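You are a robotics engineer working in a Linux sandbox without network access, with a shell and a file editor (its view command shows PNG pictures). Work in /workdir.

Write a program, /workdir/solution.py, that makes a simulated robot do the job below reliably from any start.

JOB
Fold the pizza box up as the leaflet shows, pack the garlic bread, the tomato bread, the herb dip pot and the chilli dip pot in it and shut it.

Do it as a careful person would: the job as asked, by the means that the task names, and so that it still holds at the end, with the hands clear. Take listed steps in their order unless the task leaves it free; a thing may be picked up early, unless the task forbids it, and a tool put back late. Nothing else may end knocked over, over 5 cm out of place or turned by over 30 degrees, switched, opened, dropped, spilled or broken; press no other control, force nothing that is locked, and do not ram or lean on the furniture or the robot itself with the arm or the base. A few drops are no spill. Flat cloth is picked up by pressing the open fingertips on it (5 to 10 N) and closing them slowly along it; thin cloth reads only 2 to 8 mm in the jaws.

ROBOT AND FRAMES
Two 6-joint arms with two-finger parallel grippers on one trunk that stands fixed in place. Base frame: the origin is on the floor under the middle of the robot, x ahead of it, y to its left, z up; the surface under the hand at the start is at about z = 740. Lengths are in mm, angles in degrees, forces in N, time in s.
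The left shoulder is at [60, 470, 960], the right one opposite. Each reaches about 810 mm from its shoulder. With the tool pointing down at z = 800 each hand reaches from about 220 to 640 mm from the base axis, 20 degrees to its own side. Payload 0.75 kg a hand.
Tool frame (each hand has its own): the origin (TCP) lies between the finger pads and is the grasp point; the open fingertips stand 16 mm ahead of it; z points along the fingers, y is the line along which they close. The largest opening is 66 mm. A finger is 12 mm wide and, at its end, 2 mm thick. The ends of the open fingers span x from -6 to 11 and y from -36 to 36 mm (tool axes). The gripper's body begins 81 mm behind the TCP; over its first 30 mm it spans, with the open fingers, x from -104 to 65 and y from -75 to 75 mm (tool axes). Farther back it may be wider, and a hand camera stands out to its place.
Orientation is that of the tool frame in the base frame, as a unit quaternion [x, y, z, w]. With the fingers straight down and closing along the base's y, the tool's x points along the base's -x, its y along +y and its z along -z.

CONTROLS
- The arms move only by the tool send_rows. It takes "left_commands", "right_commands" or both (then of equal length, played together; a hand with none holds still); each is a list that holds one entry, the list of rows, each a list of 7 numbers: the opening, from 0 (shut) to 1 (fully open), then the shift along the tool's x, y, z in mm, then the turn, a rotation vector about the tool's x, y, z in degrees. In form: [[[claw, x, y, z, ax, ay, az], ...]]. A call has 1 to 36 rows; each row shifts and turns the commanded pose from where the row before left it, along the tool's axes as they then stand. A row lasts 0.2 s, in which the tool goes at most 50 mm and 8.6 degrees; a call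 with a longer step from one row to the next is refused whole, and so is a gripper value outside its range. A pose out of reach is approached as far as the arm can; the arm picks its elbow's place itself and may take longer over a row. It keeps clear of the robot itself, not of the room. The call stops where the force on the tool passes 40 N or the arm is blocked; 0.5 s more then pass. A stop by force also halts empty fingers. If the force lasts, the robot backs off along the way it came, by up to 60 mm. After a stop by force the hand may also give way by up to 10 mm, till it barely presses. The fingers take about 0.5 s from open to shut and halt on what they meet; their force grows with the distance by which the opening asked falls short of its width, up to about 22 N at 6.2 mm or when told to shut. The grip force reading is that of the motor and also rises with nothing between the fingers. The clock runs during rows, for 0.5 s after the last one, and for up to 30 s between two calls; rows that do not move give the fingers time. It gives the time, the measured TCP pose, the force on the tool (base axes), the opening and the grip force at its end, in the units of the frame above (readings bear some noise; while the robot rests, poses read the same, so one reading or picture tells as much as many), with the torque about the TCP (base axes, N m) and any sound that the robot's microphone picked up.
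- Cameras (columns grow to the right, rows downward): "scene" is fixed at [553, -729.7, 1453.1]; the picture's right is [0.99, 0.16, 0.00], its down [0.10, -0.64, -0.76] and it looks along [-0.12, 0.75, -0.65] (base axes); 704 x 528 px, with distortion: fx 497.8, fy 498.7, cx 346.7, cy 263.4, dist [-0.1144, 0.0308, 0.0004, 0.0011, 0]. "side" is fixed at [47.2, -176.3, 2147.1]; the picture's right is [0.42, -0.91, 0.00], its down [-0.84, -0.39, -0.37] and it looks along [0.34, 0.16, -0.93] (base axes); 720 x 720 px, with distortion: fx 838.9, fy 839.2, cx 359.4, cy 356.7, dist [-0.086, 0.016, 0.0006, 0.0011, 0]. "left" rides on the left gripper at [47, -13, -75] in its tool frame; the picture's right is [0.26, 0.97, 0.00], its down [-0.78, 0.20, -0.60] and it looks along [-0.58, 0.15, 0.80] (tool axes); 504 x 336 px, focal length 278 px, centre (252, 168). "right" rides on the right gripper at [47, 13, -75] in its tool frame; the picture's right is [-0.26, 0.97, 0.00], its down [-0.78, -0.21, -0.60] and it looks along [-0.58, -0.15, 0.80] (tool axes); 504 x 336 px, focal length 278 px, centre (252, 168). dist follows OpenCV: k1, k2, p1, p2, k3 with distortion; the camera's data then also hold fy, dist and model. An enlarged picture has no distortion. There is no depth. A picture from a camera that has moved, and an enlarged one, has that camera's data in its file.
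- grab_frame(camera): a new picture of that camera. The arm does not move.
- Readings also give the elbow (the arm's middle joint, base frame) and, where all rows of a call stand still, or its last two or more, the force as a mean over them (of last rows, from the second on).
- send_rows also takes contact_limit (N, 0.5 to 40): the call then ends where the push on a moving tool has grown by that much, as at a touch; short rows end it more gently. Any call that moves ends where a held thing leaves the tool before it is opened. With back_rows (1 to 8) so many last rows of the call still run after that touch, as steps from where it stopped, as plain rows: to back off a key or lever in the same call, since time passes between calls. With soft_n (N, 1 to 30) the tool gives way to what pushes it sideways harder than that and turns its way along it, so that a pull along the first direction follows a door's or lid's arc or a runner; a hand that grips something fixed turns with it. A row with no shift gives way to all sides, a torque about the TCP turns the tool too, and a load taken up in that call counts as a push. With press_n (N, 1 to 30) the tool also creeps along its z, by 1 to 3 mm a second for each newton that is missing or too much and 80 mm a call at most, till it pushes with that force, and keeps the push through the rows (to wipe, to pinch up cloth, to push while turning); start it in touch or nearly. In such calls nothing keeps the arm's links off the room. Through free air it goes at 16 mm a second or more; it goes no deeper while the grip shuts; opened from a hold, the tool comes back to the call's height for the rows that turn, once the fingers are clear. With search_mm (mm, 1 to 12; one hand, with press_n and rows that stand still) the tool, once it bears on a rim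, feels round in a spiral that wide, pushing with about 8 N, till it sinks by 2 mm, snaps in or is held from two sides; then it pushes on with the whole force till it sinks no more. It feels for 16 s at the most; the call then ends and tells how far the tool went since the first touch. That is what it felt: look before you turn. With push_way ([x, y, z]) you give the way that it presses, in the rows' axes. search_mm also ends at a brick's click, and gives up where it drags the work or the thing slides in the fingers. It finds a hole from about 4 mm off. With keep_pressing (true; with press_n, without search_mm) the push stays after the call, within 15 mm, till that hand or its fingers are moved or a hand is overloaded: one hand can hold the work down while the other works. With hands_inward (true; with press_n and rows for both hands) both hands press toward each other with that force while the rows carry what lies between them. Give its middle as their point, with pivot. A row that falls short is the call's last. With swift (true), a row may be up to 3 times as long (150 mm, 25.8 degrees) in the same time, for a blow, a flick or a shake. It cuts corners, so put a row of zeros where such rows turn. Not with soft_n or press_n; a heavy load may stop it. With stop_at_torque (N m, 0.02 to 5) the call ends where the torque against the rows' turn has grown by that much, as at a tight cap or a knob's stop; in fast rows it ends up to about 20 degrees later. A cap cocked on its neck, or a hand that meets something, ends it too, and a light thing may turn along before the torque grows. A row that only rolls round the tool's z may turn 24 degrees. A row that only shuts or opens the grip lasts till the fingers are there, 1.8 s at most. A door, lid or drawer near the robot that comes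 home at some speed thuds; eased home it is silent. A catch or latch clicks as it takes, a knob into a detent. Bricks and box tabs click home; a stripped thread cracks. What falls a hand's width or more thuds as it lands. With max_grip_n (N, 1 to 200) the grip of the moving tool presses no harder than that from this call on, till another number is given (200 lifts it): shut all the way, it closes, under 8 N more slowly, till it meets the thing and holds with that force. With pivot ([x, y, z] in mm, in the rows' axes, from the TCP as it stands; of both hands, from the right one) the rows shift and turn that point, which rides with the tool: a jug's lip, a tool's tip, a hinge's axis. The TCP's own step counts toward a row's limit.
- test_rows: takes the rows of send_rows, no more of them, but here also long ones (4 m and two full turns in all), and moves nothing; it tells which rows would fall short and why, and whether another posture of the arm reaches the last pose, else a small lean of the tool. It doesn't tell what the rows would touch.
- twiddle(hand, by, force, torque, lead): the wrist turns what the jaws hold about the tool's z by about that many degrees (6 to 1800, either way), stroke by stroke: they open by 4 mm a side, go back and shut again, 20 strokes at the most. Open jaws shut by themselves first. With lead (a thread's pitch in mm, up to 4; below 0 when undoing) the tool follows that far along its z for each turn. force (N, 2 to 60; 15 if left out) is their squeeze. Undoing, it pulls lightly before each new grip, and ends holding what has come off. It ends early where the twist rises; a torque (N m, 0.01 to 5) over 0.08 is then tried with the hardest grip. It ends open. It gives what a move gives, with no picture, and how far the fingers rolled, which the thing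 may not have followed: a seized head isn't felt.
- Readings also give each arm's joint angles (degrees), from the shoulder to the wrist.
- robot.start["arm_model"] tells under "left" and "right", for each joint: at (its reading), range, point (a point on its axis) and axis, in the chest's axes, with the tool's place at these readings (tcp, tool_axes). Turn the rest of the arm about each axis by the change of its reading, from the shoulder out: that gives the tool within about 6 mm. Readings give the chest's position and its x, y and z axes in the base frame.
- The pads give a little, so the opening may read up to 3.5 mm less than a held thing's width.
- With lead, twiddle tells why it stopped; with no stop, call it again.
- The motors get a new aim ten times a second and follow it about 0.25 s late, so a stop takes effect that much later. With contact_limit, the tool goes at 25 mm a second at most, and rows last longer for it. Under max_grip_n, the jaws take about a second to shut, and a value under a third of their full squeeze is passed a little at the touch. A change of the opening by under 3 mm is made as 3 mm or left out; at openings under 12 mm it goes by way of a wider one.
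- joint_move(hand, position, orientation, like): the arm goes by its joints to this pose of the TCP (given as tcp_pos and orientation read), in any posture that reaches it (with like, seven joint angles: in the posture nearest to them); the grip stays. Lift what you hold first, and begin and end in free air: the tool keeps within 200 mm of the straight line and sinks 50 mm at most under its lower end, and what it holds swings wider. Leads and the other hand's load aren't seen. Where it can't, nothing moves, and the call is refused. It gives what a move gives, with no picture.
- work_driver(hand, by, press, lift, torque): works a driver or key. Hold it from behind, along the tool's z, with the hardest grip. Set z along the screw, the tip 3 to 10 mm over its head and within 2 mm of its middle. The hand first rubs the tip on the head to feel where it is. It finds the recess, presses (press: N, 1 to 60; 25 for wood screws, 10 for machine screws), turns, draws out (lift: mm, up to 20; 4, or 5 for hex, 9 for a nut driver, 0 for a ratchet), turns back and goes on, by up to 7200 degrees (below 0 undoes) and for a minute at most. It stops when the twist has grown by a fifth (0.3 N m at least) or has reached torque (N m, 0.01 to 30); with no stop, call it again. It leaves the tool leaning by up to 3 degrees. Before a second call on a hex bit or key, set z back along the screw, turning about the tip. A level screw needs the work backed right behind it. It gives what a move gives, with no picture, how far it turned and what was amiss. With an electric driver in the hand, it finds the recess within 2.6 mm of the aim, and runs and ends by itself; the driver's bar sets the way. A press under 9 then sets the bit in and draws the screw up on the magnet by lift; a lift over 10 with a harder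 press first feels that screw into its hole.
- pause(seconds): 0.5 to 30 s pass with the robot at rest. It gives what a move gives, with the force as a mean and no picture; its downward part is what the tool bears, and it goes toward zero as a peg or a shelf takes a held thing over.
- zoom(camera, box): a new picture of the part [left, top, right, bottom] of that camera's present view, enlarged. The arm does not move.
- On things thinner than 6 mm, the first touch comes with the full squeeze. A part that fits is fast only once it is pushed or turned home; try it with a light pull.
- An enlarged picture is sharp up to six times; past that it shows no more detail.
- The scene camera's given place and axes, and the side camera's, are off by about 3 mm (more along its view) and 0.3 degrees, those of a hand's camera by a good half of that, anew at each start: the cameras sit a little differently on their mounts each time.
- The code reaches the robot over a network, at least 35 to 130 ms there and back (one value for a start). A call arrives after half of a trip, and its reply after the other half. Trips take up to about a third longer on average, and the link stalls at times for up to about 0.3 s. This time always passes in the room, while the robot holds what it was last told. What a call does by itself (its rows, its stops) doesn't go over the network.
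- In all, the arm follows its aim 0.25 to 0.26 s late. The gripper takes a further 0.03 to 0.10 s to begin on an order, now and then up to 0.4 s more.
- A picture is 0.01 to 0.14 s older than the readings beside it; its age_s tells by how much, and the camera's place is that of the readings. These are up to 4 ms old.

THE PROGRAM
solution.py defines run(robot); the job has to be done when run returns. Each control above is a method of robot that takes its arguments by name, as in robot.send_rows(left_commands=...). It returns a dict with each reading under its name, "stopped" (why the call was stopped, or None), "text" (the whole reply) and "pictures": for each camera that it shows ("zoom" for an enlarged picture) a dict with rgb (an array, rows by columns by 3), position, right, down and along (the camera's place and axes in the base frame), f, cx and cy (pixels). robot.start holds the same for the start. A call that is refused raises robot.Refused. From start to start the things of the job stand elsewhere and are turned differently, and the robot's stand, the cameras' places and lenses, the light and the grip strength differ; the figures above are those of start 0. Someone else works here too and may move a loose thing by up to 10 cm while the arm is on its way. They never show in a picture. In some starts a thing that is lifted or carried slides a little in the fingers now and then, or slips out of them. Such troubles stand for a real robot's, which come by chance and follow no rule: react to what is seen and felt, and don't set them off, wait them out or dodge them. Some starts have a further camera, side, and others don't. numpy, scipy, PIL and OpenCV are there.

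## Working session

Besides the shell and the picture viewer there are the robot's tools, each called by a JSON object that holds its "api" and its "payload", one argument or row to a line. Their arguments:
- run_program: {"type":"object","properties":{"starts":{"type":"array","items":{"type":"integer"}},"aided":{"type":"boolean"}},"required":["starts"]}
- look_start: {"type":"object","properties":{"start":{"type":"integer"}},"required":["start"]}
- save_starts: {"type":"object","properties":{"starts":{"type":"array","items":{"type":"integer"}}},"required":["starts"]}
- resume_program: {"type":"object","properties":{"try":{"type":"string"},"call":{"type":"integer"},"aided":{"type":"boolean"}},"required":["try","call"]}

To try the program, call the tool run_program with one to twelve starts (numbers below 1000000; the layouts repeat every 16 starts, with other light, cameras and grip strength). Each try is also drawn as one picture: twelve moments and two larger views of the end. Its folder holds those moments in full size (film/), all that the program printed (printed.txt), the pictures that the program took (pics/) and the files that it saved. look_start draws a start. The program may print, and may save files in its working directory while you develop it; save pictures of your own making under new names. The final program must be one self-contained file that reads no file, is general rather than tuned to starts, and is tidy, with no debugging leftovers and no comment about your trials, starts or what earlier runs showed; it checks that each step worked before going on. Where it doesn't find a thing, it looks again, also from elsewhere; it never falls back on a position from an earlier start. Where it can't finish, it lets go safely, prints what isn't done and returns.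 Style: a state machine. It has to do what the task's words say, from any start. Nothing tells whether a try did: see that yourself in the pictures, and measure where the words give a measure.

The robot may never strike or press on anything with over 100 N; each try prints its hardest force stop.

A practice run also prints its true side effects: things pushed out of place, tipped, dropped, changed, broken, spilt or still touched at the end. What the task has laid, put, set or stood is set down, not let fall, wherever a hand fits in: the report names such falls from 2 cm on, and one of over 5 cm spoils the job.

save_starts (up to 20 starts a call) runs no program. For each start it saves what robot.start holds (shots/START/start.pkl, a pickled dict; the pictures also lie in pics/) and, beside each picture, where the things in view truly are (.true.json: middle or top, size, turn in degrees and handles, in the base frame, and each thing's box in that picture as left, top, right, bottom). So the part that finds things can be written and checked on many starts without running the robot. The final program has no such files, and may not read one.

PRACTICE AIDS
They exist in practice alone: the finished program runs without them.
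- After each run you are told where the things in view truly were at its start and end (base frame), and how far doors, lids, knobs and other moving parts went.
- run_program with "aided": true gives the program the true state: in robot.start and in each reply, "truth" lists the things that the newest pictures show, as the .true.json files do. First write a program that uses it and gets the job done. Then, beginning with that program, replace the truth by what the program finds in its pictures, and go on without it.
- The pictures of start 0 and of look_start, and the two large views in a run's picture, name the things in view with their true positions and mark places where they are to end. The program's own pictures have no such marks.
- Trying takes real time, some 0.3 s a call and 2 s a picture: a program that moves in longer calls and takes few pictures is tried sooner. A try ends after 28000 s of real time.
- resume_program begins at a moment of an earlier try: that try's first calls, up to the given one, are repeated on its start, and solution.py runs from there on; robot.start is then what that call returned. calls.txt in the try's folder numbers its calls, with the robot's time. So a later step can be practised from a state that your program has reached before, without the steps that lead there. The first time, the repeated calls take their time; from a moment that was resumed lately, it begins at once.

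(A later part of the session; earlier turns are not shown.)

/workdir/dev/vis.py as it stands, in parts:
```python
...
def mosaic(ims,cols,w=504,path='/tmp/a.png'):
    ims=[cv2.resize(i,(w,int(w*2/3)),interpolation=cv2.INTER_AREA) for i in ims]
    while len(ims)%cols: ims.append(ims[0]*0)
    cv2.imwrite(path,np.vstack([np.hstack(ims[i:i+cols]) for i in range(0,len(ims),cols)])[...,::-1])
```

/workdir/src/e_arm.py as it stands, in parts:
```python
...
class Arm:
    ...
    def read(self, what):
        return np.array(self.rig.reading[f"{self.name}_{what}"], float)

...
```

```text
start 297: the program ran to its end; ended at 1570 s after 719 calls; force stops 0; side effects: none; picture: runs/159_start297/film.png
truly, at the start (base frame, mm): pizza box middle [387.0, 186.0, 741.0], turned 175.0 degrees; garlic bread middle [364.0, 472.0, 750.0], turned -104.0 degrees; pizza box inside top [387.0, 184.0, 743.0], turned 175.0 degrees; tomato bread middle [571.0, 475.0, 750.0], turned -109.0 degrees; herb dip pot middle [329.0, -294.0, 751.0], turned -54.0 degrees; chilli dip pot middle [624.0, -279.0, 751.0], turned -91.0 degrees; pizza box lid middle [365.0, -49.0, 741.0], turned to 0.0 degrees (shut 90.0, open 0.0); pizza box back wall middle [376.0, 66.0, 741.0], turned to -0.0 degrees (shut 90.0, open 0.0); pizza box right lid wing middle [260.0, -43.0, 741.0], turned to 0.0 degrees (shut 90.0, open 0.0); pizza box right back ear middle [261.0, 77.0, 741.0], turned to 0.0 degrees (shut 90.0, open 0.0); pizza box left lid wing middle [470.0, -62.0, 741.0], turned to 0.0 degrees (shut 90.0, open 0.0); pizza box right front ear middle [283.0, 318.0, 741.0], turned to -0.0 degrees (shut 90.0, open 0.0); pizza box front wall middle [398.0, 306.0, 741.0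], turned to -0.0 degrees (shut 90.0, open 0.0); pizza box wall top middle [401.0, 333.0, 741.0], turned to -0.0 degrees (shut 90.0, open 0.0); pizza box left back ear middle [491.0, 56.0, 741.0], turned to 0.0 degrees (shut 90.0, open 0.0); pizza box inner wall middle [403.0, 360.0, 741.0], turned to 0.0 degrees (shut 90.0, open 0.0)
truly, at the end (base frame, mm): pizza box middle [416.0, 142.0, 741.0], turned -180.0 degrees; garlic bread middle [448.0, 163.0, 753.0], turned -178.0 degrees; pizza box inside top [416.0, 140.0, 743.0], turned -180.0 degrees; tomato bread middle [379.0, 171.0, 753.0], turned 180.0 degrees; herb dip pot middle [452.0, 90.0, 754.0], turned 36.0 degrees; chilli dip pot middle [379.0, 90.0, 754.0], turned -60.0 degrees; pump barrel middle [355.0, -382.0, 794.0], turned -90.0 degrees; pump barrel middle [355.0, -492.0, 794.0], turned -90.0 degrees; pump plunger middle [355.0, -438.0, 811.0], turned -90.0 degrees; pump plunger middle [355.0, -548.0, 811.0], turned -90.0 degrees; pizza box wall top middle [415.0, 235.0, 790.0], turned to 89.5 degrees (shut 90.0, open 0.0); pizza box right front ear middle [353.0, 235.0, 766.0], turned to 89.6 degrees (shut 90.0, open 0.0); pizza box front wall middle [415.0, 239.0, 766.0], turned to 89.4 degrees (shut 90.0, open 0.0); pizza box inner wall middle [415.0, 231.0, 766.0], turned to 89.6 degrees (shut 90.0, open 0.0); sauce jar middle [520.0, -545.0, 780.0], turned -93.0 degrees; pizza box lid flap middle [415.0, 227.0, 768.0], turned to 86.5 degrees (shut 90.0, open 0.0)
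truly, parts that move: pizza box lid turns from 90 (shut) to 0 (open) degrees: 0 at the start, -12.8 to 93.7 on the way, 93.1 at the end; pizza box back wall turns from 90 (shut) to 0 (open) degrees: -0 at the start, -0.8 to 90.6 on the way, 87.4 at the end; pizza box right lid wing turns from 90 (shut) to 0 (open) degrees: 0 at the start, 0 to 169.5 on the way, 87.9 at the end; pizza box right back ear turns from 90 (shut) to 0 (open) degrees: 0 at the start, -48.7 to 153.1 on the way, 89.5 at the end; pizza box left lid wing turns from 90 (shut) to 0 (open) degrees: 0 at the start, 0 to 172 on the way, 93.6 at the end; pizza box right front ear turns from 90 (shut) to 0 (open) degrees: -0 at the start, -48.7 to 150.3 on the way, 89.6 at the end; pizza box front wall turns from 90 (shut) to 0 (open) degrees: -0 at the start, -0.2 to 90.5 on the way, 89.4 at the end; pizza box wall top turns from 90 (shut) to 0 (open) degrees: -0 at the start, -0.1 to 97.5 on the way, 89.5 at the end
The box is folded, packed and shut.

start 298: the program ran to its end; ended at 1809 s after 874 calls; force stops 0; side effects: none; picture: runs/159_start298/film.png
truly, at the start (base frame, mm): pizza box middle [397.0, 153.0, 741.0], turned -175.0 degrees; garlic bread middle [433.0, 509.0, 750.0], turned -121.0 degrees; pizza box inside top [397.0, 152.0, 743.0], turned -175.0 degrees; tomato bread middle [650.0, 405.0, 750.0], turned -75.0 degrees; herb dip pot middle [345.0, -288.0, 751.0], turned -86.0 degrees; chilli dip pot middle [631.0, -300.0, 751.0], turned -127.0 degrees; pizza box right lid wing middle [313.0, -95.0, 741.0], turned to 0.0 degrees (shut 90.0, open 0.0); pizza box lid middle [418.0, -82.0, 741.0], turned to 0.0 degrees (shut 90.0, open 0.0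); pizza box right back ear middle [293.0, 23.0, 741.0], turned to 0.0 degrees (shut 90.0, open 0.0); pizza box lid flap middle [428.0, -192.0, 741.0], turned to 0.0 degrees (shut 90.0, open 0.0); pizza box back wall middle [408.0, 33.0, 741.0], turned to -0.0 degrees (shut 90.0, open 0.0); pizza box front wall middle [386.0, 274.0, 741.0], turned to -0.0 degrees (shut 90.0, open 0.0); pizza box wall top middle [384.0, 301.0, 741.0], turned to -0.0 degrees (shut 90.0, open 0.0); pizza box right front ear middle [271.0, 265.0, 741.0], turned to -0.0 degrees (shut 90.0, open 0.0); pizza box inner wall middle [381.0, 328.0, 741.0], turned to 0.0 degrees (shut 90.0, open 0.0); pizza box left lid wing middle [524.0, -76.0, 741.0], turned to 0.0 degrees (shut 90.0, open 0.0)
truly, at the end (base frame, mm): pizza box middle [424.0, 140.0, 741.0], turned -180.0 degrees; garlic bread middle [459.0, 161.0, 753.0], turned -179.0 degrees; pizza box inside top [424.0, 138.0, 743.0], turned -180.0 degrees; tomato bread middle [384.0, 168.0, 753.0], turned -2.0 degrees; herb dip pot middle [459.0, 88.0, 754.0], turned -56.0 degrees; chilli dip pot middle [390.0, 87.0, 754.0], turned -67.0 degrees; pump barrel middle [355.0, -492.0, 794.0], turned -90.0 degrees; pump plunger middle [355.0, -438.0, 811.0], turned -90.0 degrees; pump barrel middle [355.0, -382.0, 794.0], turned -90.0 degrees; pump plunger middle [355.0, -548.0, 811.0], turned -90.0 degrees; pizza box wall top middle [424.0, 233.0, 790.0], turned to 90.3 degrees (shut 90.0, open 0.0); pizza box right front ear middle [362.0, 233.0, 766.0], turned to 89.6 degrees (shut 90.0, open 0.0); sauce jar middle [520.0, -545.0, 780.0], turned -93.0 degrees; pizza box front wall middle [424.0, 237.0, 766.0], turned to 89.4 degrees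 (shut 90.0, open 0.0); pump lid middle [511.0, -416.0, 768.0], turned -86.0 degrees; pizza box inner wall middle [424.0, 230.0, 766.0], turned to 88.8 degrees (shut 90.0, open 0.0)
truly, parts that move: pizza box right lid wing turns from 90 (shut) to 0 (open) degrees: 0 at the start, 0 to 172 on the way, 94.8 at the end; pizza box lid turns from 90 (shut) to 0 (open) degrees: 0 at the start, -10.2 to 93.5 on the way, 93 at the end; pizza box right back ear turns from 90 (shut) to 0 (open) degrees: 0 at the start, -47.8 to 154.6 on the way, 89.4 at the end; pizza box lid flap turns from 90 (shut) to 0 (open) degrees: 0 at the start, -25.5 to 126.3 on the way, 86.7 at the end; pizza box back wall turns from 90 (shut) to 0 (open) degrees: -0 at the start, -0.7 to 90.6 on the way, 87.4 at the end; pizza box front wall turns from 90 (shut) to 0 (open) degrees: -0 at the start, -0.3 to 90.5 on the way, 89.4 at the end; pizza box wall top turns from 90 (shut) to 0 (open) degrees: -0 at the start, -0.1 to 97.3 on the way, 90.3 at the end; pizza box right front ear turns from 90 (shut) to 0 (open) degrees: -0 at the start, -50.4 to 152.9 on the way, 89.6 at the end
The box is folded, packed and shut.

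start 299: the program ran to its end; ended at 1667 s after 757 calls; force stops 0; side effects: none; picture: runs/159_start299/film.png
truly, at the start (base frame, mm): pizza box middle [455.0, 139.0, 741.0], turned 177.0 degrees; garlic bread middle [490.0, 423.0, 750.0], turned -106.0 degrees; pizza box inside top [455.0, 138.0, 743.0], turned 177.0 degrees; tomato bread middle [626.0, 489.0, 750.0], turned -109.0 degrees; herb dip pot middle [522.0, -303.0, 751.0], turned -86.0 degrees; chilli dip pot middle [690.0, -156.0, 751.0], turned -111.0 degrees; pizza box right lid wing middle [336.0, -94.0, 741.0], turned to 0.0 degrees (shut 90.0, open 0.0); pizza box lid middle [442.0, -97.0, 741.0], turned to 0.0 degrees (shut 90.0, open 0.0); pizza box right back ear middle [333.0, 26.0, 741.0], turned to 0.0 degrees (shut 90.0, open 0.0); pizza box back wall middle [448.0, 19.0, 741.0], turned to -0.0 degrees (shut 90.0, open 0.0); pizza box lid flap middle [436.0, -207.0, 741.0], turned to 0.0 degrees (shut 90.0, open 0.0); pizza box right front ear middle [346.0, 268.0, 741.0], turned to -0.0 degrees (shut 90.0, open 0.0); pizza box inner wall middle [464.0, 314.0, 741.0], turned to 0.0 degrees (shut 90.0, open 0.0); pizza box wall top middle [463.0, 287.0, 741.0], turned to -0.0 degrees (shut 90.0, open 0.0); pizza box left lid wing middle [547.0, -106.0, 741.0], turned to 0.0 degrees (shut 90.0, open 0.0); pizza box front wall middle [461.0, 260.0, 741.0], turned to -0.0 degrees (shut 90.0, open 0.0)
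truly, at the end (base frame, mm): pizza box middle [425.0, 204.0, 741.0], turned -180.0 degrees; pizza box inside top [425.0, 202.0, 743.0], turned -180.0 degrees; tomato bread middle [387.0, 231.0, 753.0], turned -179.0 degrees; herb dip pot middle [457.0, 154.0, 754.0], turned -148.0 degrees; chilli dip pot middle [389.0, 152.0, 754.0], turned -51.0 degrees; pump barrel middle [455.0, -382.0, 794.0], turned -90.0 degrees; pump barrel middle [455.0, -492.0, 794.0], turned -90.0 degrees; pump plunger middle [455.0, -438.0, 811.0], turned -90.0 degrees; pump plunger middle [455.0, -548.0, 811.0], turned -90.0 degrees; pizza box wall top middle [425.0, 298.0, 789.0], turned to 90.9 degrees (shut 90.0, open 0.0); pizza box right front ear middle [362.0, 297.0, 766.0], turned to 89.6 degrees (shut 90.0, open 0.0); pizza box front wall middle [425.0, 301.0, 766.0], turned to 89.4 degrees (shut 90.0, open 0.0); pizza box lid flap middle [425.0, 289.0, 769.0], turned to 86.9 degrees (shut 90.0, open 0.0); pizza box inner wall middle [425.0, 294.0, 766.0], turned to 88.3 degrees (shut 90.0, open 0.0); pizza box left front ear middle [487.0, 297.0, 766.0], turned to 89.6 degrees (shut 90.0, open 0.0); pizza box right lid wing middle [337.0, 200.0, 770.0], turned to 87.9 degrees (shut 90.0, open 0.0)
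truly, parts that move: pizza box right lid wing turns from 90 (shut) to 0 (open) degrees: 0 at the start, 0 to 168.3 on the way, 87.9 at the end; pizza box lid turns from 90 (shut) to 0 (open) degrees: 0 at the start, -12.3 to 93.5 on the way, 92.8 at the end; pizza box right back ear turns from 90 (shut) to 0 (open) degrees: 0 at the start, -33 to 150.3 on the way, 89.4 at the end; pizza box back wall turns from 90 (shut) to 0 (open) degrees: -0 at the start, -0.5 to 90.6 on the way, 87.4 at the end; pizza box lid flap turns from 90 (shut) to 0 (open) degrees: 0 at the start, -25.7 to 126.1 on the way, 86.9 at the end; pizza box right front ear turns from 90 (shut) to 0 (open) degrees: -0 at the start, -33 to 151.7 on the way, 89.6 at the end; pizza box inner wall turns from 90 (shut) to 0 (open) degrees: 0 at the start, -0.1 to 112.7 on the way, 88.3 at the end; pizza box wall top turns from 90 (shut) to 0 (open) degrees: -0 at the start, -0.2 to 96.6 on the way, 90.9 at the end
While raising the side walls: left hand out of reach, approached as far as the arm can: row 5 (row 5: the arm can't take that pose from this posture; short by 3.0 mm and 2.0 degrees)
The box is folded, packed and shut.

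start 300: the program ran to its end; ended at 1501 s after 671 calls; force stops 0; side effects: none; picture: runs/159_start300/film.png
truly, at the start (base frame, mm): pizza box middle [445.0, 136.0, 741.0], turned -179.0 degrees; garlic bread middle [468.0, 416.0, 750.0], turned -82.0 degrees; pizza box inside top [445.0, 135.0, 743.0], turned -179.0 degrees; tomato bread middle [679.0, 422.0, 750.0], turned -118.0 degrees; herb dip pot middle [532.0, -312.0, 751.0], turned -111.0 degrees; chilli dip pot middle [697.0, -290.0, 751.0], turned -123.0 degrees; pizza box right lid wing middle [345.0, -105.0, 741.0], turned to 0.0 degrees (shut 90.0, open 0.0); pizza box lid middle [451.0, -100.0, 741.0], turned to 0.0 degrees (shut 90.0, open 0.0); pizza box lid flap middle [453.0, -211.0, 741.0], turned to 0.0 degrees (shut 90.0, open 0.0); pizza box inner wall middle [441.0, 312.0, 741.0], turned to 0.0 degrees (shut 90.0, open 0.0); pizza box wall top middle [441.0, 285.0, 741.0], turned to -0.0 degrees (shut 90.0, open 0.0); pizza box front wall middle [442.0, 257.0, 741.0], turned to -0.0 degrees (shut 90.0, open 0.0); pizza box right front ear middle [327.0, 256.0, 741.0], turned to -0.0 degrees (shut 90.0, open 0.0); pizza box left lid wing middle [556.0, -100.0, 741.0], turned to 0.0 degrees (shut 90.0, open 0.0); pizza box right back ear middle [332.0, 14.0, 741.0], turned to 0.0 degrees (shut 90.0, open 0.0); pizza box back wall middle [448.0, 16.0, 741.0], turned to -0.0 degrees (shut 90.0, open 0.0)
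truly, at the end (base frame, mm): pizza box middle [408.0, 200.0, 741.0], turned -179.0 degrees; garlic bread middle [442.0, 225.0, 753.0], turned -180.0 degrees; pizza box inside top [408.0, 198.0, 743.0], turned -179.0 degrees; tomato bread middle [370.0, 231.0, 753.0], turned -178.0 degrees; herb dip pot middle [444.0, 147.0, 754.0], turned 159.0 degrees; chilli dip pot middle [376.0, 144.0, 754.0], turned -33.0 degrees; pump barrel middle [455.0, -492.0, 794.0], turned -90.0 degrees; pump plunger middle [455.0, -438.0, 811.0], turned -90.0 degrees; pump barrel middle [455.0, -382.0, 794.0], turned -90.0 degrees; pump plunger middle [455.0, -548.0, 811.0], turned -90.0 degrees; pizza box wall top middle [407.0, 294.0, 790.0], turned to 90.4 degrees (shut 90.0, open 0.0); pizza box right front ear middle [345.0, 293.0, 766.0], turned to 89.6 degrees (shut 90.0, open 0.0); pizza box front wall middle [407.0, 297.0, 766.0], turned to 89.4 degrees (shut 90.0, open 0.0); pizza box inner wall middle [407.0, 290.0, 766.0], turned to 88.8 degrees (shut 90.0, open 0.0); pizza box lid flap middle [407.0, 285.0, 768.0], turned to 86.5 degrees (shut 90.0, open 0.0); pizza box left front ear middle [469.0, 295.0, 766.0], turned to 89.6 degrees (shut 90.0, open 0.0)
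truly, parts that move: pizza box right lid wing turns from 90 (shut) to 0 (open) degrees: 0 at the start, 0 to 165.7 on the way, 95.1 at the end; pizza box lid turns from 90 (shut) to 0 (open) degrees: 0 at the start, -8.8 to 93.6 on the way, 93.2 at the end; pizza box lid flap turns from 90 (shut) to 0 (open) degrees: 0 at the start, -21.1 to 125.8 on the way, 86.5 at the end; pizza box inner wall turns from 90 (shut) to 0 (open) degrees: 0 at the start, -4.6 to 105.5 on the way, 88.8 at the end; pizza box wall top turns from 90 (shut) to 0 (open) degrees: -0 at the start, -0.1 to 97.4 on the way, 90.4 at the end; pizza box front wall turns from 90 (shut) to 0 (open) degrees: -0 at the start, -0.1 to 90.5 on the way, 89.4 at the end; pizza box right front ear turns from 90 (shut) to 0 (open) degrees: -0 at the start, -30.5 to 155 on the way, 89.6 at the end; pizza box left lid wing turns from 90 (shut) to 0 (open) degrees: 0 at the start, 0 to 172 on the way, 94.4 at the end
The box is folded, packed and shut.

start 301: the program ran to its end; ended at 1563 s after 722 calls; force stops 1, the hardest at 40 N; side effects: none; picture: runs/159_start301/film.png
truly, at the start (base frame, mm): pizza box middle [445.0, 60.0, 741.0], turned 147.0 degrees; garlic bread middle [399.0, 368.0, 750.0], turned -75.0 degrees; pizza box inside top [444.0, 59.0, 743.0], turned 147.0 degrees; tomato bread middle [520.0, 385.0, 750.0], turned -117.0 degrees; herb dip pot middle [445.0, -292.0, 751.0], turned -77.0 degrees; chilli dip pot middle [638.0, -287.0, 751.0], turned -108.0 degrees; pizza box right front ear middle [415.0, 226.0, 741.0], turned to -0.0 degrees (shut 90.0, open 0.0); pizza box lid middle [316.0, -138.0, 741.0], turned to 0.0 degrees (shut 90.0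, open 0.0); pizza box right side middle [348.0, 123.0, 741.0], turned to 0.0 degrees (shut 90.0, open 0.0); pizza box back wall middle [379.0, -41.0, 741.0], turned to -0.0 degrees (shut 90.0, open 0.0); pizza box front wall middle [511.0, 161.0, 741.0], turned to -0.0 degrees (shut 90.0, open 0.0); pizza box wall top middle [526.0, 184.0, 741.0], turned to -0.0 degrees (shut 90.0, open 0.0); pizza box inner wall middle [541.0, 207.0, 741.0], turned to 0.0 degrees (shut 90.0, open 0.0); pizza box right lid wing middle [226.0, -83.0, 741.0], turned to 0.0 degrees (shut 90.0, open 0.0); pizza box left lid wing middle [403.0, -198.0, 741.0], turned to 0.0 degrees (shut 90.0, open 0.0); pizza box right back ear middle [283.0, 22.0, 741.0], turned to 0.0 degrees (shut 90.0, open 0.0)
truly, at the end (base frame, mm): pizza box middle [419.0, 127.0, 741.0], turned -180.0 degrees; garlic bread middle [455.0, 147.0, 753.0], turned -179.0 degrees; pizza box inside top [419.0, 125.0, 743.0], turned -180.0 degrees; tomato bread middle [381.0, 156.0, 753.0], turned 1.0 degrees; chilli dip pot middle [384.0, 72.0, 754.0], turned -17.0 degrees; pump barrel middle [355.0, -492.0, 794.0], turned -90.0 degrees; pump plunger middle [355.0, -438.0, 811.0], turned -90.0 degrees; pump barrel middle [355.0, -382.0, 794.0], turned -90.0 degrees; pump plunger middle [355.0, -548.0, 811.0], turned -90.0 degrees; pizza box wall top middle [418.0, 220.0, 790.0], turned to 88.8 degrees (shut 90.0, open 0.0); pizza box right front ear middle [356.0, 220.0, 766.0], turned to 89.6 degrees (shut 90.0, open 0.0); sauce jar middle [520.0, -545.0, 780.0], turned -93.0 degrees; pump lid middle [511.0, -416.0, 768.0], turned -86.0 degrees; pizza box front wall middle [418.0, 224.0, 766.0], turned to 89.4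 degrees (shut 90.0, open 0.0); pizza box inner wall middle [418.0, 217.0, 766.0], turned to 90.3 degrees (shut 90.0, open 0.0); pizza box lid flap middle [418.0, 212.0, 770.0], turned to 86.9 degrees (shut 90.0, open 0.0)
truly, parts that move: pizza box right front ear turns from 90 (shut) to 0 (open) degrees: -0 at the start, -41.8 to 152.1 on the way, 89.6 at the end; pizza box lid turns from 90 (shut) to 0 (open) degrees: 0 at the start, -18.6 to 93.1 on the way, 92.7 at the end; pizza box right side turns from 90 (shut) to 0 (open) degrees: 0 at the start, 0 to 150 on the way, 89.4 at the end; pizza box back wall turns from 90 (shut) to 0 (open) degrees: -0 at the start, -0.9 to 90.5 on the way, 87.4 at the end; pizza box front wall turns from 90 (shut) to 0 (open) degrees: -0 at the start, -0.1 to 90.5 on the way, 89.4 at the end; pizza box wall top turns from 90 (shut) to 0 (open) degrees: -0 at the start, -0.1 to 97.4 on the way, 88.8 at the end; pizza box inner wall turns from 90 (shut) to 0 (open) degrees: 0 at the start, -4.8 to 109.2 on the way, 90.3 at the end; pizza box right lid wing turns from 90 (shut) to 0 (open) degrees: 0 at the start, 0 to 168.9 on the way, 87.8 at the end
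While raising the side walls: stopped in row 9 (right hand): the force on the tool passed its limit at 40 N (the readings are from after the stop); the commanded pose is now the measured one
The box is folded, packed and shut.

start 302: the program ran to its end; ended at 1730 s after 750 calls; force stops 0; side effects: none; picture: runs/159_start302/film.png
truly, at the start (base frame, mm): pizza box middle [455.0, 100.0, 741.0], turned 163.0 degrees; garlic bread middle [469.0, 411.0, 750.0], turned -103.0 degrees; pizza box inside top [454.0, 99.0, 743.0], turned 163.0 degrees; tomato bread middle [616.0, 493.0, 750.0], turned -100.0 degrees; herb dip pot middle [501.0, -279.0, 751.0], turned -78.0 degrees; chilli dip pot middle [679.0, -256.0, 751.0], turned -104.0 degrees; pizza box lid middle [386.0, -126.0, 741.0], turned to 0.0 degrees (shut 90.0, open 0.0); pizza box right lid wing middle [283.0, -98.0, 741.0], turned to 0.0 degrees (shut 90.0, open 0.0); pizza box back wall middle [419.0, -15.0, 741.0], turned to -0.0 degrees (shut 90.0, open 0.0); pizza box right back ear middle [309.0, 19.0, 741.0], turned to 0.0 degrees (shut 90.0, open 0.0); pizza box right front ear middle [380.0, 251.0, 741.0], turned to -0.0 degrees (shut 90.0, open 0.0); pizza box left lid wing middle [486.0, -160.0, 741.0], turned to 0.0 degrees (shut 90.0, open 0.0); pizza box lid flap middle [353.0, -232.0, 741.0], turned to 0.0 degrees (shut 90.0, open 0.0); pizza box inner wall middle [506.0, 268.0, 741.0], turned to 0.0 degrees (shut 90.0, open 0.0); pizza box left back ear middle [530.0, -49.0, 741.0], turned to 0.0 degrees (shut 90.0, open 0.0); pizza box wall top middle [498.0, 242.0, 741.0], turned to -0.0 degrees (shut 90.0, open 0.0)
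truly, at the end (base frame, mm): pizza box middle [374.0, 212.0, 741.0], turned -179.0 degrees; pizza box inside top [374.0, 210.0, 743.0], turned -179.0 degrees; tomato bread middle [337.0, 242.0, 753.0], turned 2.0 degrees; herb dip pot middle [410.0, 157.0, 754.0], turned -167.0 degrees; chilli dip pot middle [338.0, 160.0, 754.0], turned -42.0 degrees; pump barrel middle [405.0, -492.0, 794.0], turned -90.0 degrees; pump plunger middle [405.0, -438.0, 811.0], turned -90.0 degrees; pump barrel middle [405.0, -382.0, 794.0], turned -90.0 degrees; pump plunger middle [405.0, -548.0, 811.0], turned -90.0 degrees; pizza box wall top middle [372.0, 305.0, 790.0], turned to 90.2 degrees (shut 90.0, open 0.0); pizza box right front ear middle [309.0, 304.0, 766.0], turned to 89.6 degrees (shut 90.0, open 0.0); pizza box front wall middle [372.0, 309.0, 766.0], turned to 89.4 degrees (shut 90.0, open 0.0); pizza box inner wall middle [372.0, 302.0, 766.0], turned to 88.9 degrees (shut 90.0, open 0.0); pizza box lid flap middle [372.0, 297.0, 768.0], turned to 86.5 degrees (shut 90.0, open 0.0); pizza box left front ear middle [434.0, 307.0, 766.0], turned to 89.6 degrees (shut 90.0, open 0.0); pizza box lid middle [374.0, 205.0, 789.0], turned to 93.1 degrees (shut 90.0, open 0.0)
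truly, parts that move: pizza box lid turns from 90 (shut) to 0 (open) degrees: 0 at the start, -13.5 to 93.8 on the way, 93.1 at the end; pizza box right lid wing turns from 90 (shut) to 0 (open) degrees: 0 at the start, 0 to 163.1 on the way, 90.3 at the end; pizza box back wall turns from 90 (shut) to 0 (open) degrees: -0 at the start, -1 to 90.6 on the way, 87.4 at the end; pizza box right back ear turns from 90 (shut) to 0 (open) degrees: 0 at the start, -37.6 to 154.4 on the way, 89.5 at the end; pizza box right front ear turns from 90 (shut) to 0 (open) degrees: -0 at the start, -37.6 to 150.3 on the way, 89.6 at the end; pizza box left lid wing turns from 90 (shut) to 0 (open) degrees: 0 at the start, 0 to 172 on the way, 93.6 at the end; pizza box lid flap turns from 90 (shut) to 0 (open) degrees: 0 at the start, -25.6 to 126 on the way, 86.5 at the end; pizza box inner wall turns from 90 (shut) to 0 (open) degrees: 0 at the start, -2.8 to 105.6 on the way, 88.9 at the end
The box is folded, packed and shut.

start 303: the program ran to its end; ended at 1568 s after 710 calls; force stops 1, the hardest at 40 N; side effects: none; picture: runs/159_start303/film.png
truly, at the start (base frame, mm): pizza box middle [447.0, 134.0, 741.0], turned -176.0 degrees; garlic bread middle [465.0, 433.0, 750.0], turned -69.0 degrees; pizza box inside top [448.0, 132.0, 743.0], turned -176.0 degrees; tomato bread middle [642.0, 459.0, 750.0], turned -116.0 degrees; herb dip pot middle [453.0, -312.0, 751.0], turned -82.0 degrees; chilli dip pot middle [661.0, -163.0, 751.0], turned -134.0 degrees; pizza box right back ear middle [340.0, 6.0, 741.0], turned to 0.0 degrees (shut 90.0, open 0.0); pizza box right lid wing middle [357.0, -112.0, 741.0], turned to 0.0 degrees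 (shut 90.0, open 0.0); pizza box back wall middle [455.0, 13.0, 741.0], turned to -0.0 degrees (shut 90.0, open 0.0); pizza box front wall middle [440.0, 254.0, 741.0], turned to -0.0 degrees (shut 90.0, open 0.0); pizza box lid middle [463.0, -102.0, 741.0], turned to 0.0 degrees (shut 90.0, open 0.0); pizza box wall top middle [438.0, 281.0, 741.0], turned to -0.0 degrees (shut 90.0, open 0.0); pizza box inner wall middle [436.0, 308.0, 741.0], turned to 0.0 degrees (shut 90.0, open 0.0); pizza box right front ear middle [324.0, 248.0, 741.0], turned to -0.0 degrees (shut 90.0, open 0.0); pizza box right side middle [332.0, 126.0, 741.0], turned to 0.0 degrees (shut 90.0, open 0.0); pizza box left front ear middle [555.0, 263.0, 741.0], turned to -0.0 degrees (shut 90.0, open 0.0)
truly, at the end (base frame, mm): pizza box middle [426.0, 123.0, 741.0], turned -179.0 degrees; garlic bread middle [462.0, 145.0, 753.0], turned -179.0 degrees; pizza box inside top [426.0, 121.0, 743.0], turned -179.0 degrees; tomato bread middle [388.0, 144.0, 753.0], turned -177.0 degrees; herb dip pot middle [464.0, 69.0, 754.0], turned 124.0 degrees; chilli dip pot middle [395.0, 66.0, 754.0], turned -73.0 degrees; pump barrel middle [355.0, -492.0, 794.0], turned -90.0 degrees; pump plunger middle [355.0, -438.0, 811.0], turned -90.0 degrees; pump barrel middle [355.0, -382.0, 794.0], turned -90.0 degrees; pump plunger middle [355.0, -548.0, 811.0], turned -90.0 degrees; sauce jar middle [520.0, -545.0, 780.0], turned -93.0 degrees; pump lid middle [511.0, -416.0, 768.0], turned -86.0 degrees; pizza box wall top middle [424.0, 216.0, 790.0], turned to 88.5 degrees (shut 90.0, open 0.0); pizza box right front ear middle [362.0, 215.0, 766.0], turned to 89.6 degrees (shut 90.0, open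 0.0); pizza box front wall middle [424.0, 219.0, 766.0], turned to 89.4 degrees (shut 90.0, open 0.0); pizza box lid flap middle [424.0, 208.0, 771.0], turned to 87.3 degrees (shut 90.0, open 0.0)
truly, parts that move: pizza box right back ear turns from 90 (shut) to 0 (open) degrees: 0 at the start, -32.3 to 151.6 on the way, 89.5 at the end; pizza box right lid wing turns from 90 (shut) to 0 (open) degrees: 0 at the start, 0 to 167.2 on the way, 88.7 at the end; pizza box back wall turns from 90 (shut) to 0 (open) degrees: -0 at the start, -1.4 to 90.6 on the way, 87.3 at the end; pizza box front wall turns from 90 (shut) to 0 (open) degrees: -0 at the start, -0.2 to 90.5 on the way, 89.4 at the end; pizza box lid turns from 90 (shut) to 0 (open) degrees: 0 at the start, -9.2 to 92.7 on the way, 92.2 at the end; pizza box wall top turns from 90 (shut) to 0 (open) degrees: -0 at the start, -0.1 to 90.6 on the way, 88.5 at the end; pizza box inner wall turns from 90 (shut) to 0 (open) degrees: 0 at the start, 0 to 106 on the way, 90.6 at the end; pizza box right front ear turns from 90 (shut) to 0 (open) degrees: -0 at the start, -32.4 to 152.5 on the way, 89.6 at the end
The box is folded, packed and shut.

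start 304: the program ran to its end; ended at 1785 s after 826 calls; force stops 0; side effects: none; picture: runs/159_start304/film.png
truly, at the start (base frame, mm): pizza box middle [421.0, 93.0, 741.0], turned 170.0 degrees; garlic bread middle [545.0, 350.0, 750.0], turned -57.0 degrees; pizza box inside top [421.0, 91.0, 743.0], turned 170.0 degrees; tomato bread middle [670.0, 433.0, 750.0], turned -63.0 degrees; herb dip pot middle [491.0, -306.0, 751.0], turned -114.0 degrees; chilli dip pot middle [623.0, -308.0, 751.0], turned -76.0 degrees; pizza box lid middle [382.0, -140.0, 741.0], turned to 0.0 degrees (shut 90.0, open 0.0); pizza box right lid wing middle [277.0, -126.0, 741.0], turned to 0.0 degrees (shut 90.0, open 0.0); pizza box back wall middle [401.0, -26.0, 741.0], turned to -0.0 degrees (shut 90.0, open 0.0); pizza box right back ear middle [287.0, -7.0, 741.0], turned to 0.0 degrees (shut 90.0, open 0.0); pizza box lid flap middle [364.0, -250.0, 741.0], turned to 0.0 degrees (shut 90.0, open 0.0); pizza box left lid wing middle [486.0, -161.0, 741.0], turned to 0.0 degrees (shut 90.0, open 0.0); pizza box right front ear middle [328.0, 233.0, 741.0], turned to -0.0 degrees (shut 90.0, open 0.0); pizza box left back ear middle [515.0, -45.0, 741.0], turned to 0.0 degrees (shut 90.0, open 0.0); pizza box front wall middle [441.0, 212.0, 741.0], turned to -0.0 degrees (shut 90.0, open 0.0); pizza box wall top middle [446.0, 239.0, 741.0], turned to -0.0 degrees (shut 90.0, open 0.0)
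truly, at the end (base frame, mm): pizza box middle [378.0, 220.0, 741.0], turned -179.0 degrees; garlic bread middle [411.0, 245.0, 753.0], turned -179.0 degrees; pizza box inside top [378.0, 219.0, 743.0], turned -179.0 degrees; tomato bread middle [338.0, 246.0, 753.0], turned 1.0 degrees; herb dip pot middle [414.0, 171.0, 754.0], turned -173.0 degrees; chilli dip pot middle [343.0, 173.0, 754.0], turned 105.0 degrees; pump barrel middle [405.0, -492.0, 794.0], turned -90.0 degrees; pump barrel middle [405.0, -382.0, 794.0], turned -90.0 degrees; pump plunger middle [405.0, -438.0, 811.0], turned -90.0 degrees; pump plunger middle [405.0, -548.0, 811.0], turned -90.0 degrees; pizza box wall top middle [375.0, 314.0, 790.0], turned to 89.0 degrees (shut 90.0, open 0.0); pizza box right front ear middle [313.0, 312.0, 766.0], turned to 89.6 degrees (shut 90.0, open 0.0); pizza box front wall middle [375.0, 317.0, 766.0], turned to 89.4 degrees (shut 90.0, open 0.0); pizza box lid flap middle [376.0, 305.0, 771.0], turned to 87.3 degrees (shut 90.0, open 0.0); pizza box inner wall middle [376.0, 310.0, 766.0], turned to 90.2 degrees (shut 90.0, open 0.0); pizza box left front ear middle [438.0, 315.0, 766.0], turned to 89.6 degrees (shut 90.0, open 0.0)
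truly, parts that move: pizza box lid turns from 90 (shut) to 0 (open) degrees: 0 at the start, -15.9 to 92.7 on the way, 92.2 at the end; pizza box right lid wing turns from 90 (shut) to 0 (open) degrees: 0 at the start, 0 to 165.3 on the way, 90.5 at the end; pizza box back wall turns from 90 (shut) to 0 (open) degrees: -0 at the start, -0.7 to 90.6 on the way, 87.3 at the end; pizza box right back ear turns from 90 (shut) to 0 (open) degrees: 0 at the start, -36.8 to 154.6 on the way, 89.5 at the end; pizza box lid flap turns from 90 (shut) to 0 (open) degrees: 0 at the start, -24.7 to 126 on the way, 87.3 at the end; pizza box left lid wing turns from 90 (shut) to 0 (open) degrees: 0 at the start, 0 to 172 on the way, 94.1 at the end; pizza box right front ear turns from 90 (shut) to 0 (open) degrees: -0 at the start, -36.9 to 152.3 on the way, 89.6 at the end; pizza box left back ear turns from 90 (shut) to 0 (open) degrees: 0 at the start, -23.2 to 149.7 on the way, 89.4 at the end
The box is folded, packed and shut.

start 305: the program ran to its end; ended at 2040 s after 1083 calls; force stops 0; side effects: none; picture: runs/159_start305/film.png
truly, at the start (base frame, mm): pizza box middle [366.0, 99.0, 741.0], turned 173.0 degrees; garlic bread middle [299.0, 477.0, 750.0], turned -86.0 degrees; pizza box inside top [366.0, 98.0, 743.0], turned 173.0 degrees; tomato bread middle [551.0, 505.0, 750.0], turned -66.0 degrees; herb dip pot middle [448.0, -315.0, 751.0], turned -81.0 degrees; chilli dip pot middle [648.0, -183.0, 751.0], turned -80.0 degrees; pizza box back wall middle [351.0, -20.0, 741.0], turned to -0.0 degrees (shut 90.0, open 0.0); pizza box inner wall middle [387.0, 273.0, 741.0], turned to 0.0 degrees (shut 90.0, open 0.0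); pizza box lid middle [337.0, -135.0, 741.0], turned to 0.0 degrees (shut 90.0, open 0.0); pizza box wall top middle [384.0, 247.0, 741.0], turned to -0.0 degrees (shut 90.0, open 0.0); pizza box left front ear middle [495.0, 207.0, 741.0], turned to -0.0 degrees (shut 90.0, open 0.0); pizza box left back ear middle [466.0, -34.0, 741.0], turned to 0.0 degrees (shut 90.0, open 0.0); pizza box front wall middle [380.0, 219.0, 741.0], turned to -0.0 degrees (shut 90.0, open 0.0); pizza box right back ear middle [237.0, -6.0, 741.0], turned to 0.0 degrees (shut 90.0, open 0.0); pizza box left lid wing middle [442.0, -151.0, 741.0], turned to 0.0 degrees (shut 90.0, open 0.0); pizza box right lid wing middle [232.0, -125.0, 741.0], turned to 0.0 degrees (shut 90.0, open 0.0)
truly, at the end (base frame, mm): pizza box middle [422.0, 107.0, 741.0], turned 178.0 degrees; garlic bread middle [455.0, 133.0, 753.0], turned -5.0 degrees; pizza box inside top [422.0, 106.0, 743.0], turned 178.0 degrees; tomato bread middle [551.0, 505.0, 750.0], turned -66.0 degrees; herb dip pot middle [448.0, -315.0, 751.0], turned -81.0 degrees; chilli dip pot middle [648.0, -183.0, 751.0], turned -80.0 degrees; pump barrel middle [355.0, -492.0, 794.0], turned -90.0 degrees; pump plunger middle [355.0, -438.0, 811.0], turned -90.0 degrees; pump barrel middle [355.0, -382.0, 794.0], turned -90.0 degrees; pump plunger middle [355.0, -548.0, 811.0], turned -90.0 degrees; pizza box lid flap middle [414.0, -208.0, 834.0], turned to 73.4 degrees (shut 90.0, open 0.0); sauce jar middle [520.0, -545.0, 780.0], turned -93.0 degrees; pizza box right front ear middle [362.0, 202.0, 766.0], turned to 89.6 degrees (shut 90.0, open 0.0); pizza box wall top middle [425.0, 201.0, 789.0], turned to 91.2 degrees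 (shut 90.0, open 0.0); pump lid middle [511.0, -416.0, 768.0], turned -86.0 degrees; pizza box front wall middle [425.0, 204.0, 766.0], turned to 89.4 degrees (shut 90.0, open 0.0)
truly, parts that move: pizza box back wall turns from 90 (shut) to 0 (open) degrees: -0 at the start, -1.2 to 84.6 on the way, 19.8 at the end; pizza box inner wall turns from 90 (shut) to 0 (open) degrees: 0 at the start, -3.9 to 106.3 on the way, 88 at the end; pizza box lid turns from 90 (shut) to 0 (open) degrees: 0 at the start, -10.1 to 9 on the way, -1.4 at the end; pizza box wall top turns from 90 (shut) to 0 (open) degrees: -0 at the start, -0.1 to 97.4 on the way, 91.2 at the end; pizza box left front ear turns from 90 (shut) to 0 (open) degrees: -0 at the start, -26.7 to 152.2 on the way, 89.6 at the end; pizza box left back ear turns from 90 (shut) to 0 (open) degrees: 0 at the start, -26.6 to 153.4 on the way, 89.4 at the end; pizza box front wall turns from 90 (shut) to 0 (open) degrees: -0 at the start, -0.1 to 90.5 on the way, 89.4 at the end; pizza box right back ear turns from 90 (shut) to 0 (open) degrees: 0 at the start, -52.9 to 152.8 on the way, 89 at the end
Not done: packing, drawing a thing within reach, bringing the lid over, shutting the lid, pressing the tabs home once more, the last check
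```

```bash
cd /workdir && ls runs/159_start305/pics | grep png | awk -F_ '$1>560' | sort -n | tr '\n' ' ' ; echo; sed -n '600,760p' runs/159_start305/calls.txt | tr '\n' ';'
```

```text
562_right.png 580_right.png 582_right.png 599_right.png 602_right.png 619_right.png 621_right.png 637_right.png 639_right.png 649_right.png 651_right.png 659_right.png 661_right.png 672_right.png 676_right.png 681_right.png 693_right.png 696_left.png 698_left.png 702_left.png 706_right.png 718_left.png 719_left.png 721_left.png 723_left.png 725_left.png 730_left.png 735_left.png 740_right.png 752_left.png 753_left.png 755_left.png 757_left.png 759_left.png 764_left.png 768_right.png 780_left.png 781_left.png 783_left.png 785_left.png 788_left.png 793_left.png 797_right.png 809_left.png 810_left.png 812_left.png 814_left.png 816_left.png 821_left.png 826_left.png 830_right.png 842_left.png 843_left.png 846_left.png 848_left.png 850_left.png 854_left.png 858_right.png 870_left.png 871_left.png 873_left.png 875_left.png 877_left.png 882_left.png 887_left.png 891_right.png 904_left.png 905_left.png 907_left.png 909_left.png 911_left.png 915_left.png 919_right.png 931_left.png 932_left.png 934_left.png 936_left.png 938_left.png 943_left.png 947_right.png 959_left.png 960_left.png 962_left.png 965_left.png 967_left.png 972_left.png 976_right.png 988_left.png 989_left.png 991_left.png 993_left.png 995_left.png 1000_left.png 1004_right.png 1016_left.png 1017_left.png 1019_left.png 1021_left.png 1023_left.png 1028_left.png 1033_right.png 1044_left.png 1045_left.png 1047_left.png 1049_left.png 1051_left.png 1054_left.png 1058_right.png 1068_left.png 1069_left.png 1071_left.png 1073_left.png 1075_left.png 1080_left.png 1084_right.png 1097_left.png 1098_left.png 1100_left.png 1102_left.png 1104_left.png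 1109_left.png 1113_right.png 1125_left.png 1126_left.png 1128_left.png 1130_left.png 1132_left.png 1137_left.png 1140_left.png 1145_left.png 
600 1278.0 s send_rows;601 1284.4 s send_rows;602 1284.5 s grab_frame;603 1289.9 s send_rows;604 1290.0 s grab_frame;605 1291.2 s send_rows;606 1292.4 s send_rows;607 1293.1 s send_rows;608 1298.7 s send_rows;609 1303.0 s send_rows;610 1311.6 s pause;611 1314.3 s send_rows;612 1316.1 s send_rows;613 1320.0 s send_rows;614 1320.1 s grab_frame;615 1322.3 s send_rows;616 1327.0 s send_rows;617 1328.4 s send_rows;618 1328.4 s grab_frame;619 1332.6 s send_rows;620 1336.5 s send_rows;621 1338.7 s send_rows;622 1342.4 s send_rows;623 1342.5 s grab_frame;624 1343.3 s send_rows;625 1344.4 s send_rows;626 1345.4 s send_rows;627 1348.9 s send_rows;628 1357.5 s pause;629 1359.6 s send_rows;630 1362.0 s send_rows;631 1364.0 s send_rows;632 1368.1 s send_rows;633 1370.5 s send_rows;634 1370.5 s grab_frame;635 1374.9 s send_rows;636 1377.1 s send_rows;637 1377.1 s grab_frame;638 1379.2 s send_rows;639 1379.2 s grab_frame;640 1380.5 s send_rows;641 1381.2 s send_rows;642 1381.9 s send_rows;643 1382.0 s grab_frame;644 1383.8 s send_rows;645 1387.0 s send_rows;646 1390.7 s send_rows;647 1390.8 s grab_frame;648 1394.6 s send_rows;649 1396.0 s send_rows;650 1399.9 s send_rows;651 1401.5 s send_rows;652 1402.2 s send_rows;653 1403.0 s send_rows;654 1403.7 s send_rows;655 1405.0 s send_rows;656 1406.4 s send_rows;657 1407.5 s send_rows;658 1413.9 s send_rows;659 1414.0 s grab_frame;660 1414.1 s grab_frame;661 1416.9 s send_rows;662 1416.9 s grab_frame;663 1420.0 s send_rows;664 1420.0 s grab_frame;665 1423.3 s send_rows;666 1423.4 s grab_frame;667 1424.7 s send_rows;668 1425.4 s send_rows;669 1426.2 s send_rows;670 1426.9 s send_rows;671 1427.0 s grab_frame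;672 1427.8 s send_rows;673 1428.5 s send_rows;674 1429.3 s send_rows;675 1430.0 s send_rows;676 1430.1 s grab_frame;677 1431.9 s send_rows;678 1435.4 s send_rows;679 1439.2 s send_rows;680 1439.2 s grab_frame;681 1443.0 s send_rows;682 1444.4 s send_rows;683 1445.9 s send_rows;684 1447.5 s send_rows;685 1448.2 s send_rows;686 1448.9 s send_rows;687 1449.7 s send_rows;688 1451.0 s send_rows;689 1452.2 s send_rows;690 1453.3 s send_rows;691 1459.7 s send_rows;692 1459.7 s grab_frame;693 1459.8 s grab_frame;694 1462.7 s send_rows;695 1462.7 s grab_frame;696 1465.7 s send_rows;697 1465.8 s grab_frame;698 1469.3 s send_rows;699 1469.3 s grab_frame;700 1470.6 s send_rows;701 1471.3 s send_rows;702 1472.0 s send_rows;703 1472.8 s send_rows;704 1472.8 s grab_frame;705 1474.7 s send_rows;706 1477.7 s send_rows;707 1481.7 s send_rows;708 1481.7 s grab_frame;709 1485.5 s send_rows;710 1486.9 s send_rows;711 1488.4 s send_rows;712 1490.0 s send_rows;713 1490.7 s send_rows;714 1491.5 s send_rows;715 1492.2 s send_rows;716 1493.5 s send_rows;717 1494.7 s send_rows;718 1495.8 s send_rows;719 1502.2 s send_rows;720 1502.2 s grab_frame;721 1502.3 s grab_frame;722 1505.2 s send_rows;723 1505.2 s grab_frame;724 1508.2 s send_rows;725 1508.3 s grab_frame;726 1511.6 s send_rows;727 1511.6 s grab_frame;728 1512.8 s send_rows;729 1513.6 s send_rows;730 1514.4 s send_rows;731 1515.2 s send_rows;732 1515.2 s grab_frame;733 1517.0 s send_rows;734 1520.3 s send_rows;735 1524.1 s send_rows;736 1524.1 s grab_frame;737 1527.9 s send_rows;738 1529.3 s send_rows;739 1530.8 s send_rows;740 1532.4 s send_rows;741 1533.1 s send_rows;742 1534.0 s send_rows;743 1534.7 s send_rows;744 1536.0 s send_rows;745 1537.2 s send_rows;746 1538.3 s send_rows;747 1544.7 s send_rows;748 1544.8 s grab_frame;749 1544.9 s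 grab_frame;750 1547.7 s send_rows;751 1547.7 s grab_frame;752 1550.8 s send_rows;753 1550.8 s grab_frame;754 1554.2 s send_rows;755 1554.2 s grab_frame;756 1555.4 s send_rows;757 1556.2 s send_rows;758 1556.9 s send_rows;759 1557.7 s send_rows;760 1557.7 s grab_frame;
```

View /workdir/runs/159_start305/film.png

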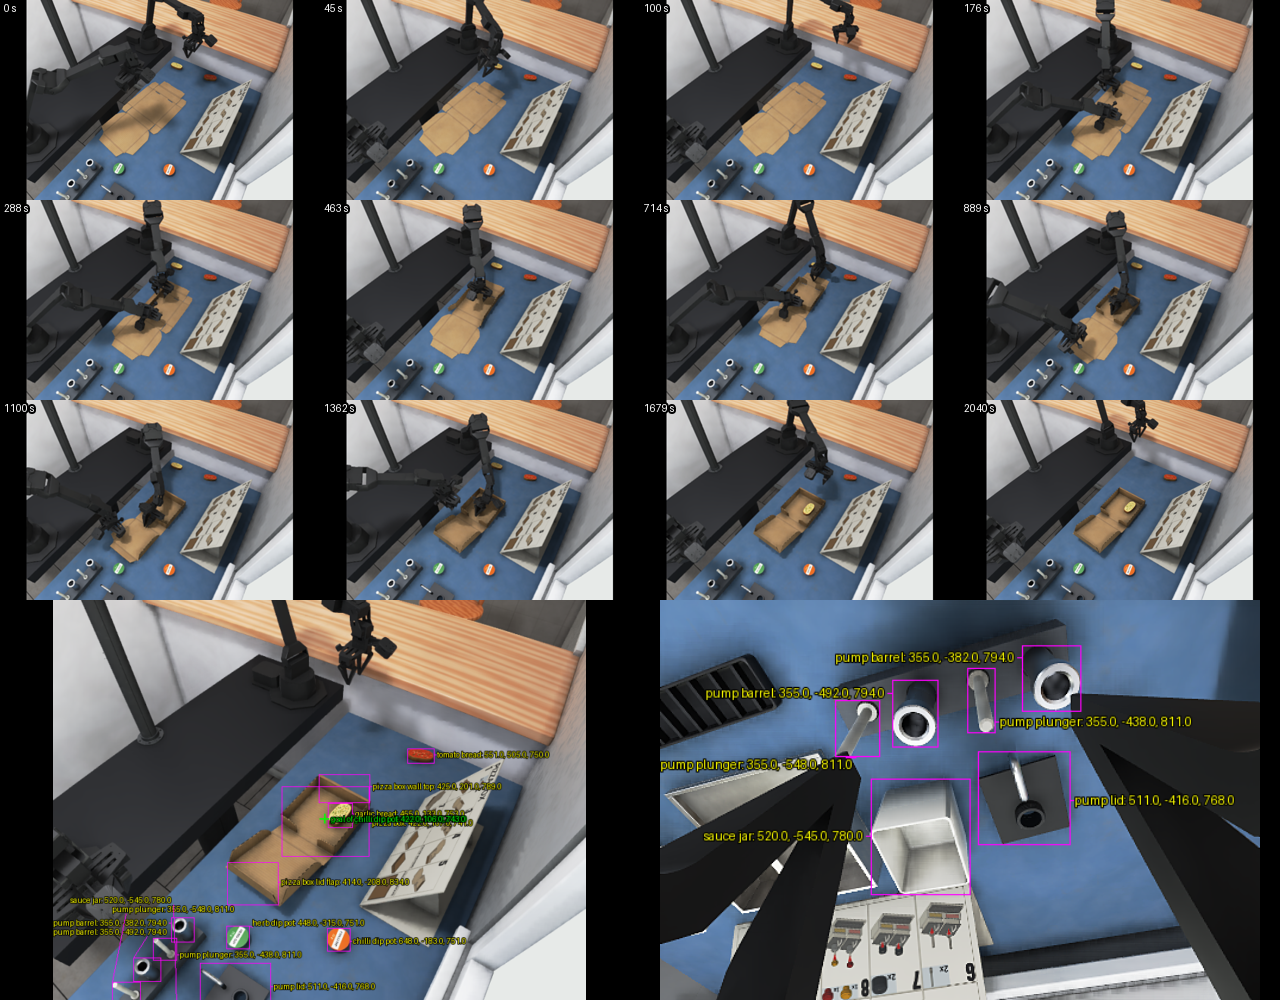

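```bash
cd /workdir && python3 - <<'E'
exec(open('/workdir/dev/vis.py').read())
d='/workdir/runs/159_start305/pics/'
mosaic([cv2.imread(d+f'{n}_left.png')[...,::-1] for n in (719,721,723,725,730,735,753,781,810)],3,w=504)
E
cat runs/159_start305/pics/719_left.json; cat dev/thingview.py
```

```text
{"position": [434.3, 260.0, 984.3], "right": [0.9578, 0.2873, -0.0011], "down": [0.2308, -0.7668, 0.5989], "along": [0.1713, -0.5739, -0.8008], "f": 278.4, "cx": 252.0, "cy": 168.0, "age_s": 0.043}import sys, os, re; exec(open('/workdir/dev/vis.py').read())
exec(open('/workdir/src/d_room.py').read())
ims=[]
for a in sys.argv[1:]:
    r,n=a.split(':'); d=pickle.load(open(glob.glob(f'/workdir/runs/{r}/thing_{int(n):04d}.pkl')[0],'rb'))
    t=Thing(*d['seen']); v=mkview(d['views'][0 if t.is_bread else -1]); box=Box(d['box'])
    im=v.rgb.copy(); cv2.polylines(im,[v.project(t.ring(20)).astype(np.int32)],True,(0,255,0))
    s=strange(v,box); ims+=[im,np.dstack([((s+1)*127).astype(np.uint8)]*3)]
    print(a,t)
mosaic(ims,2)
```

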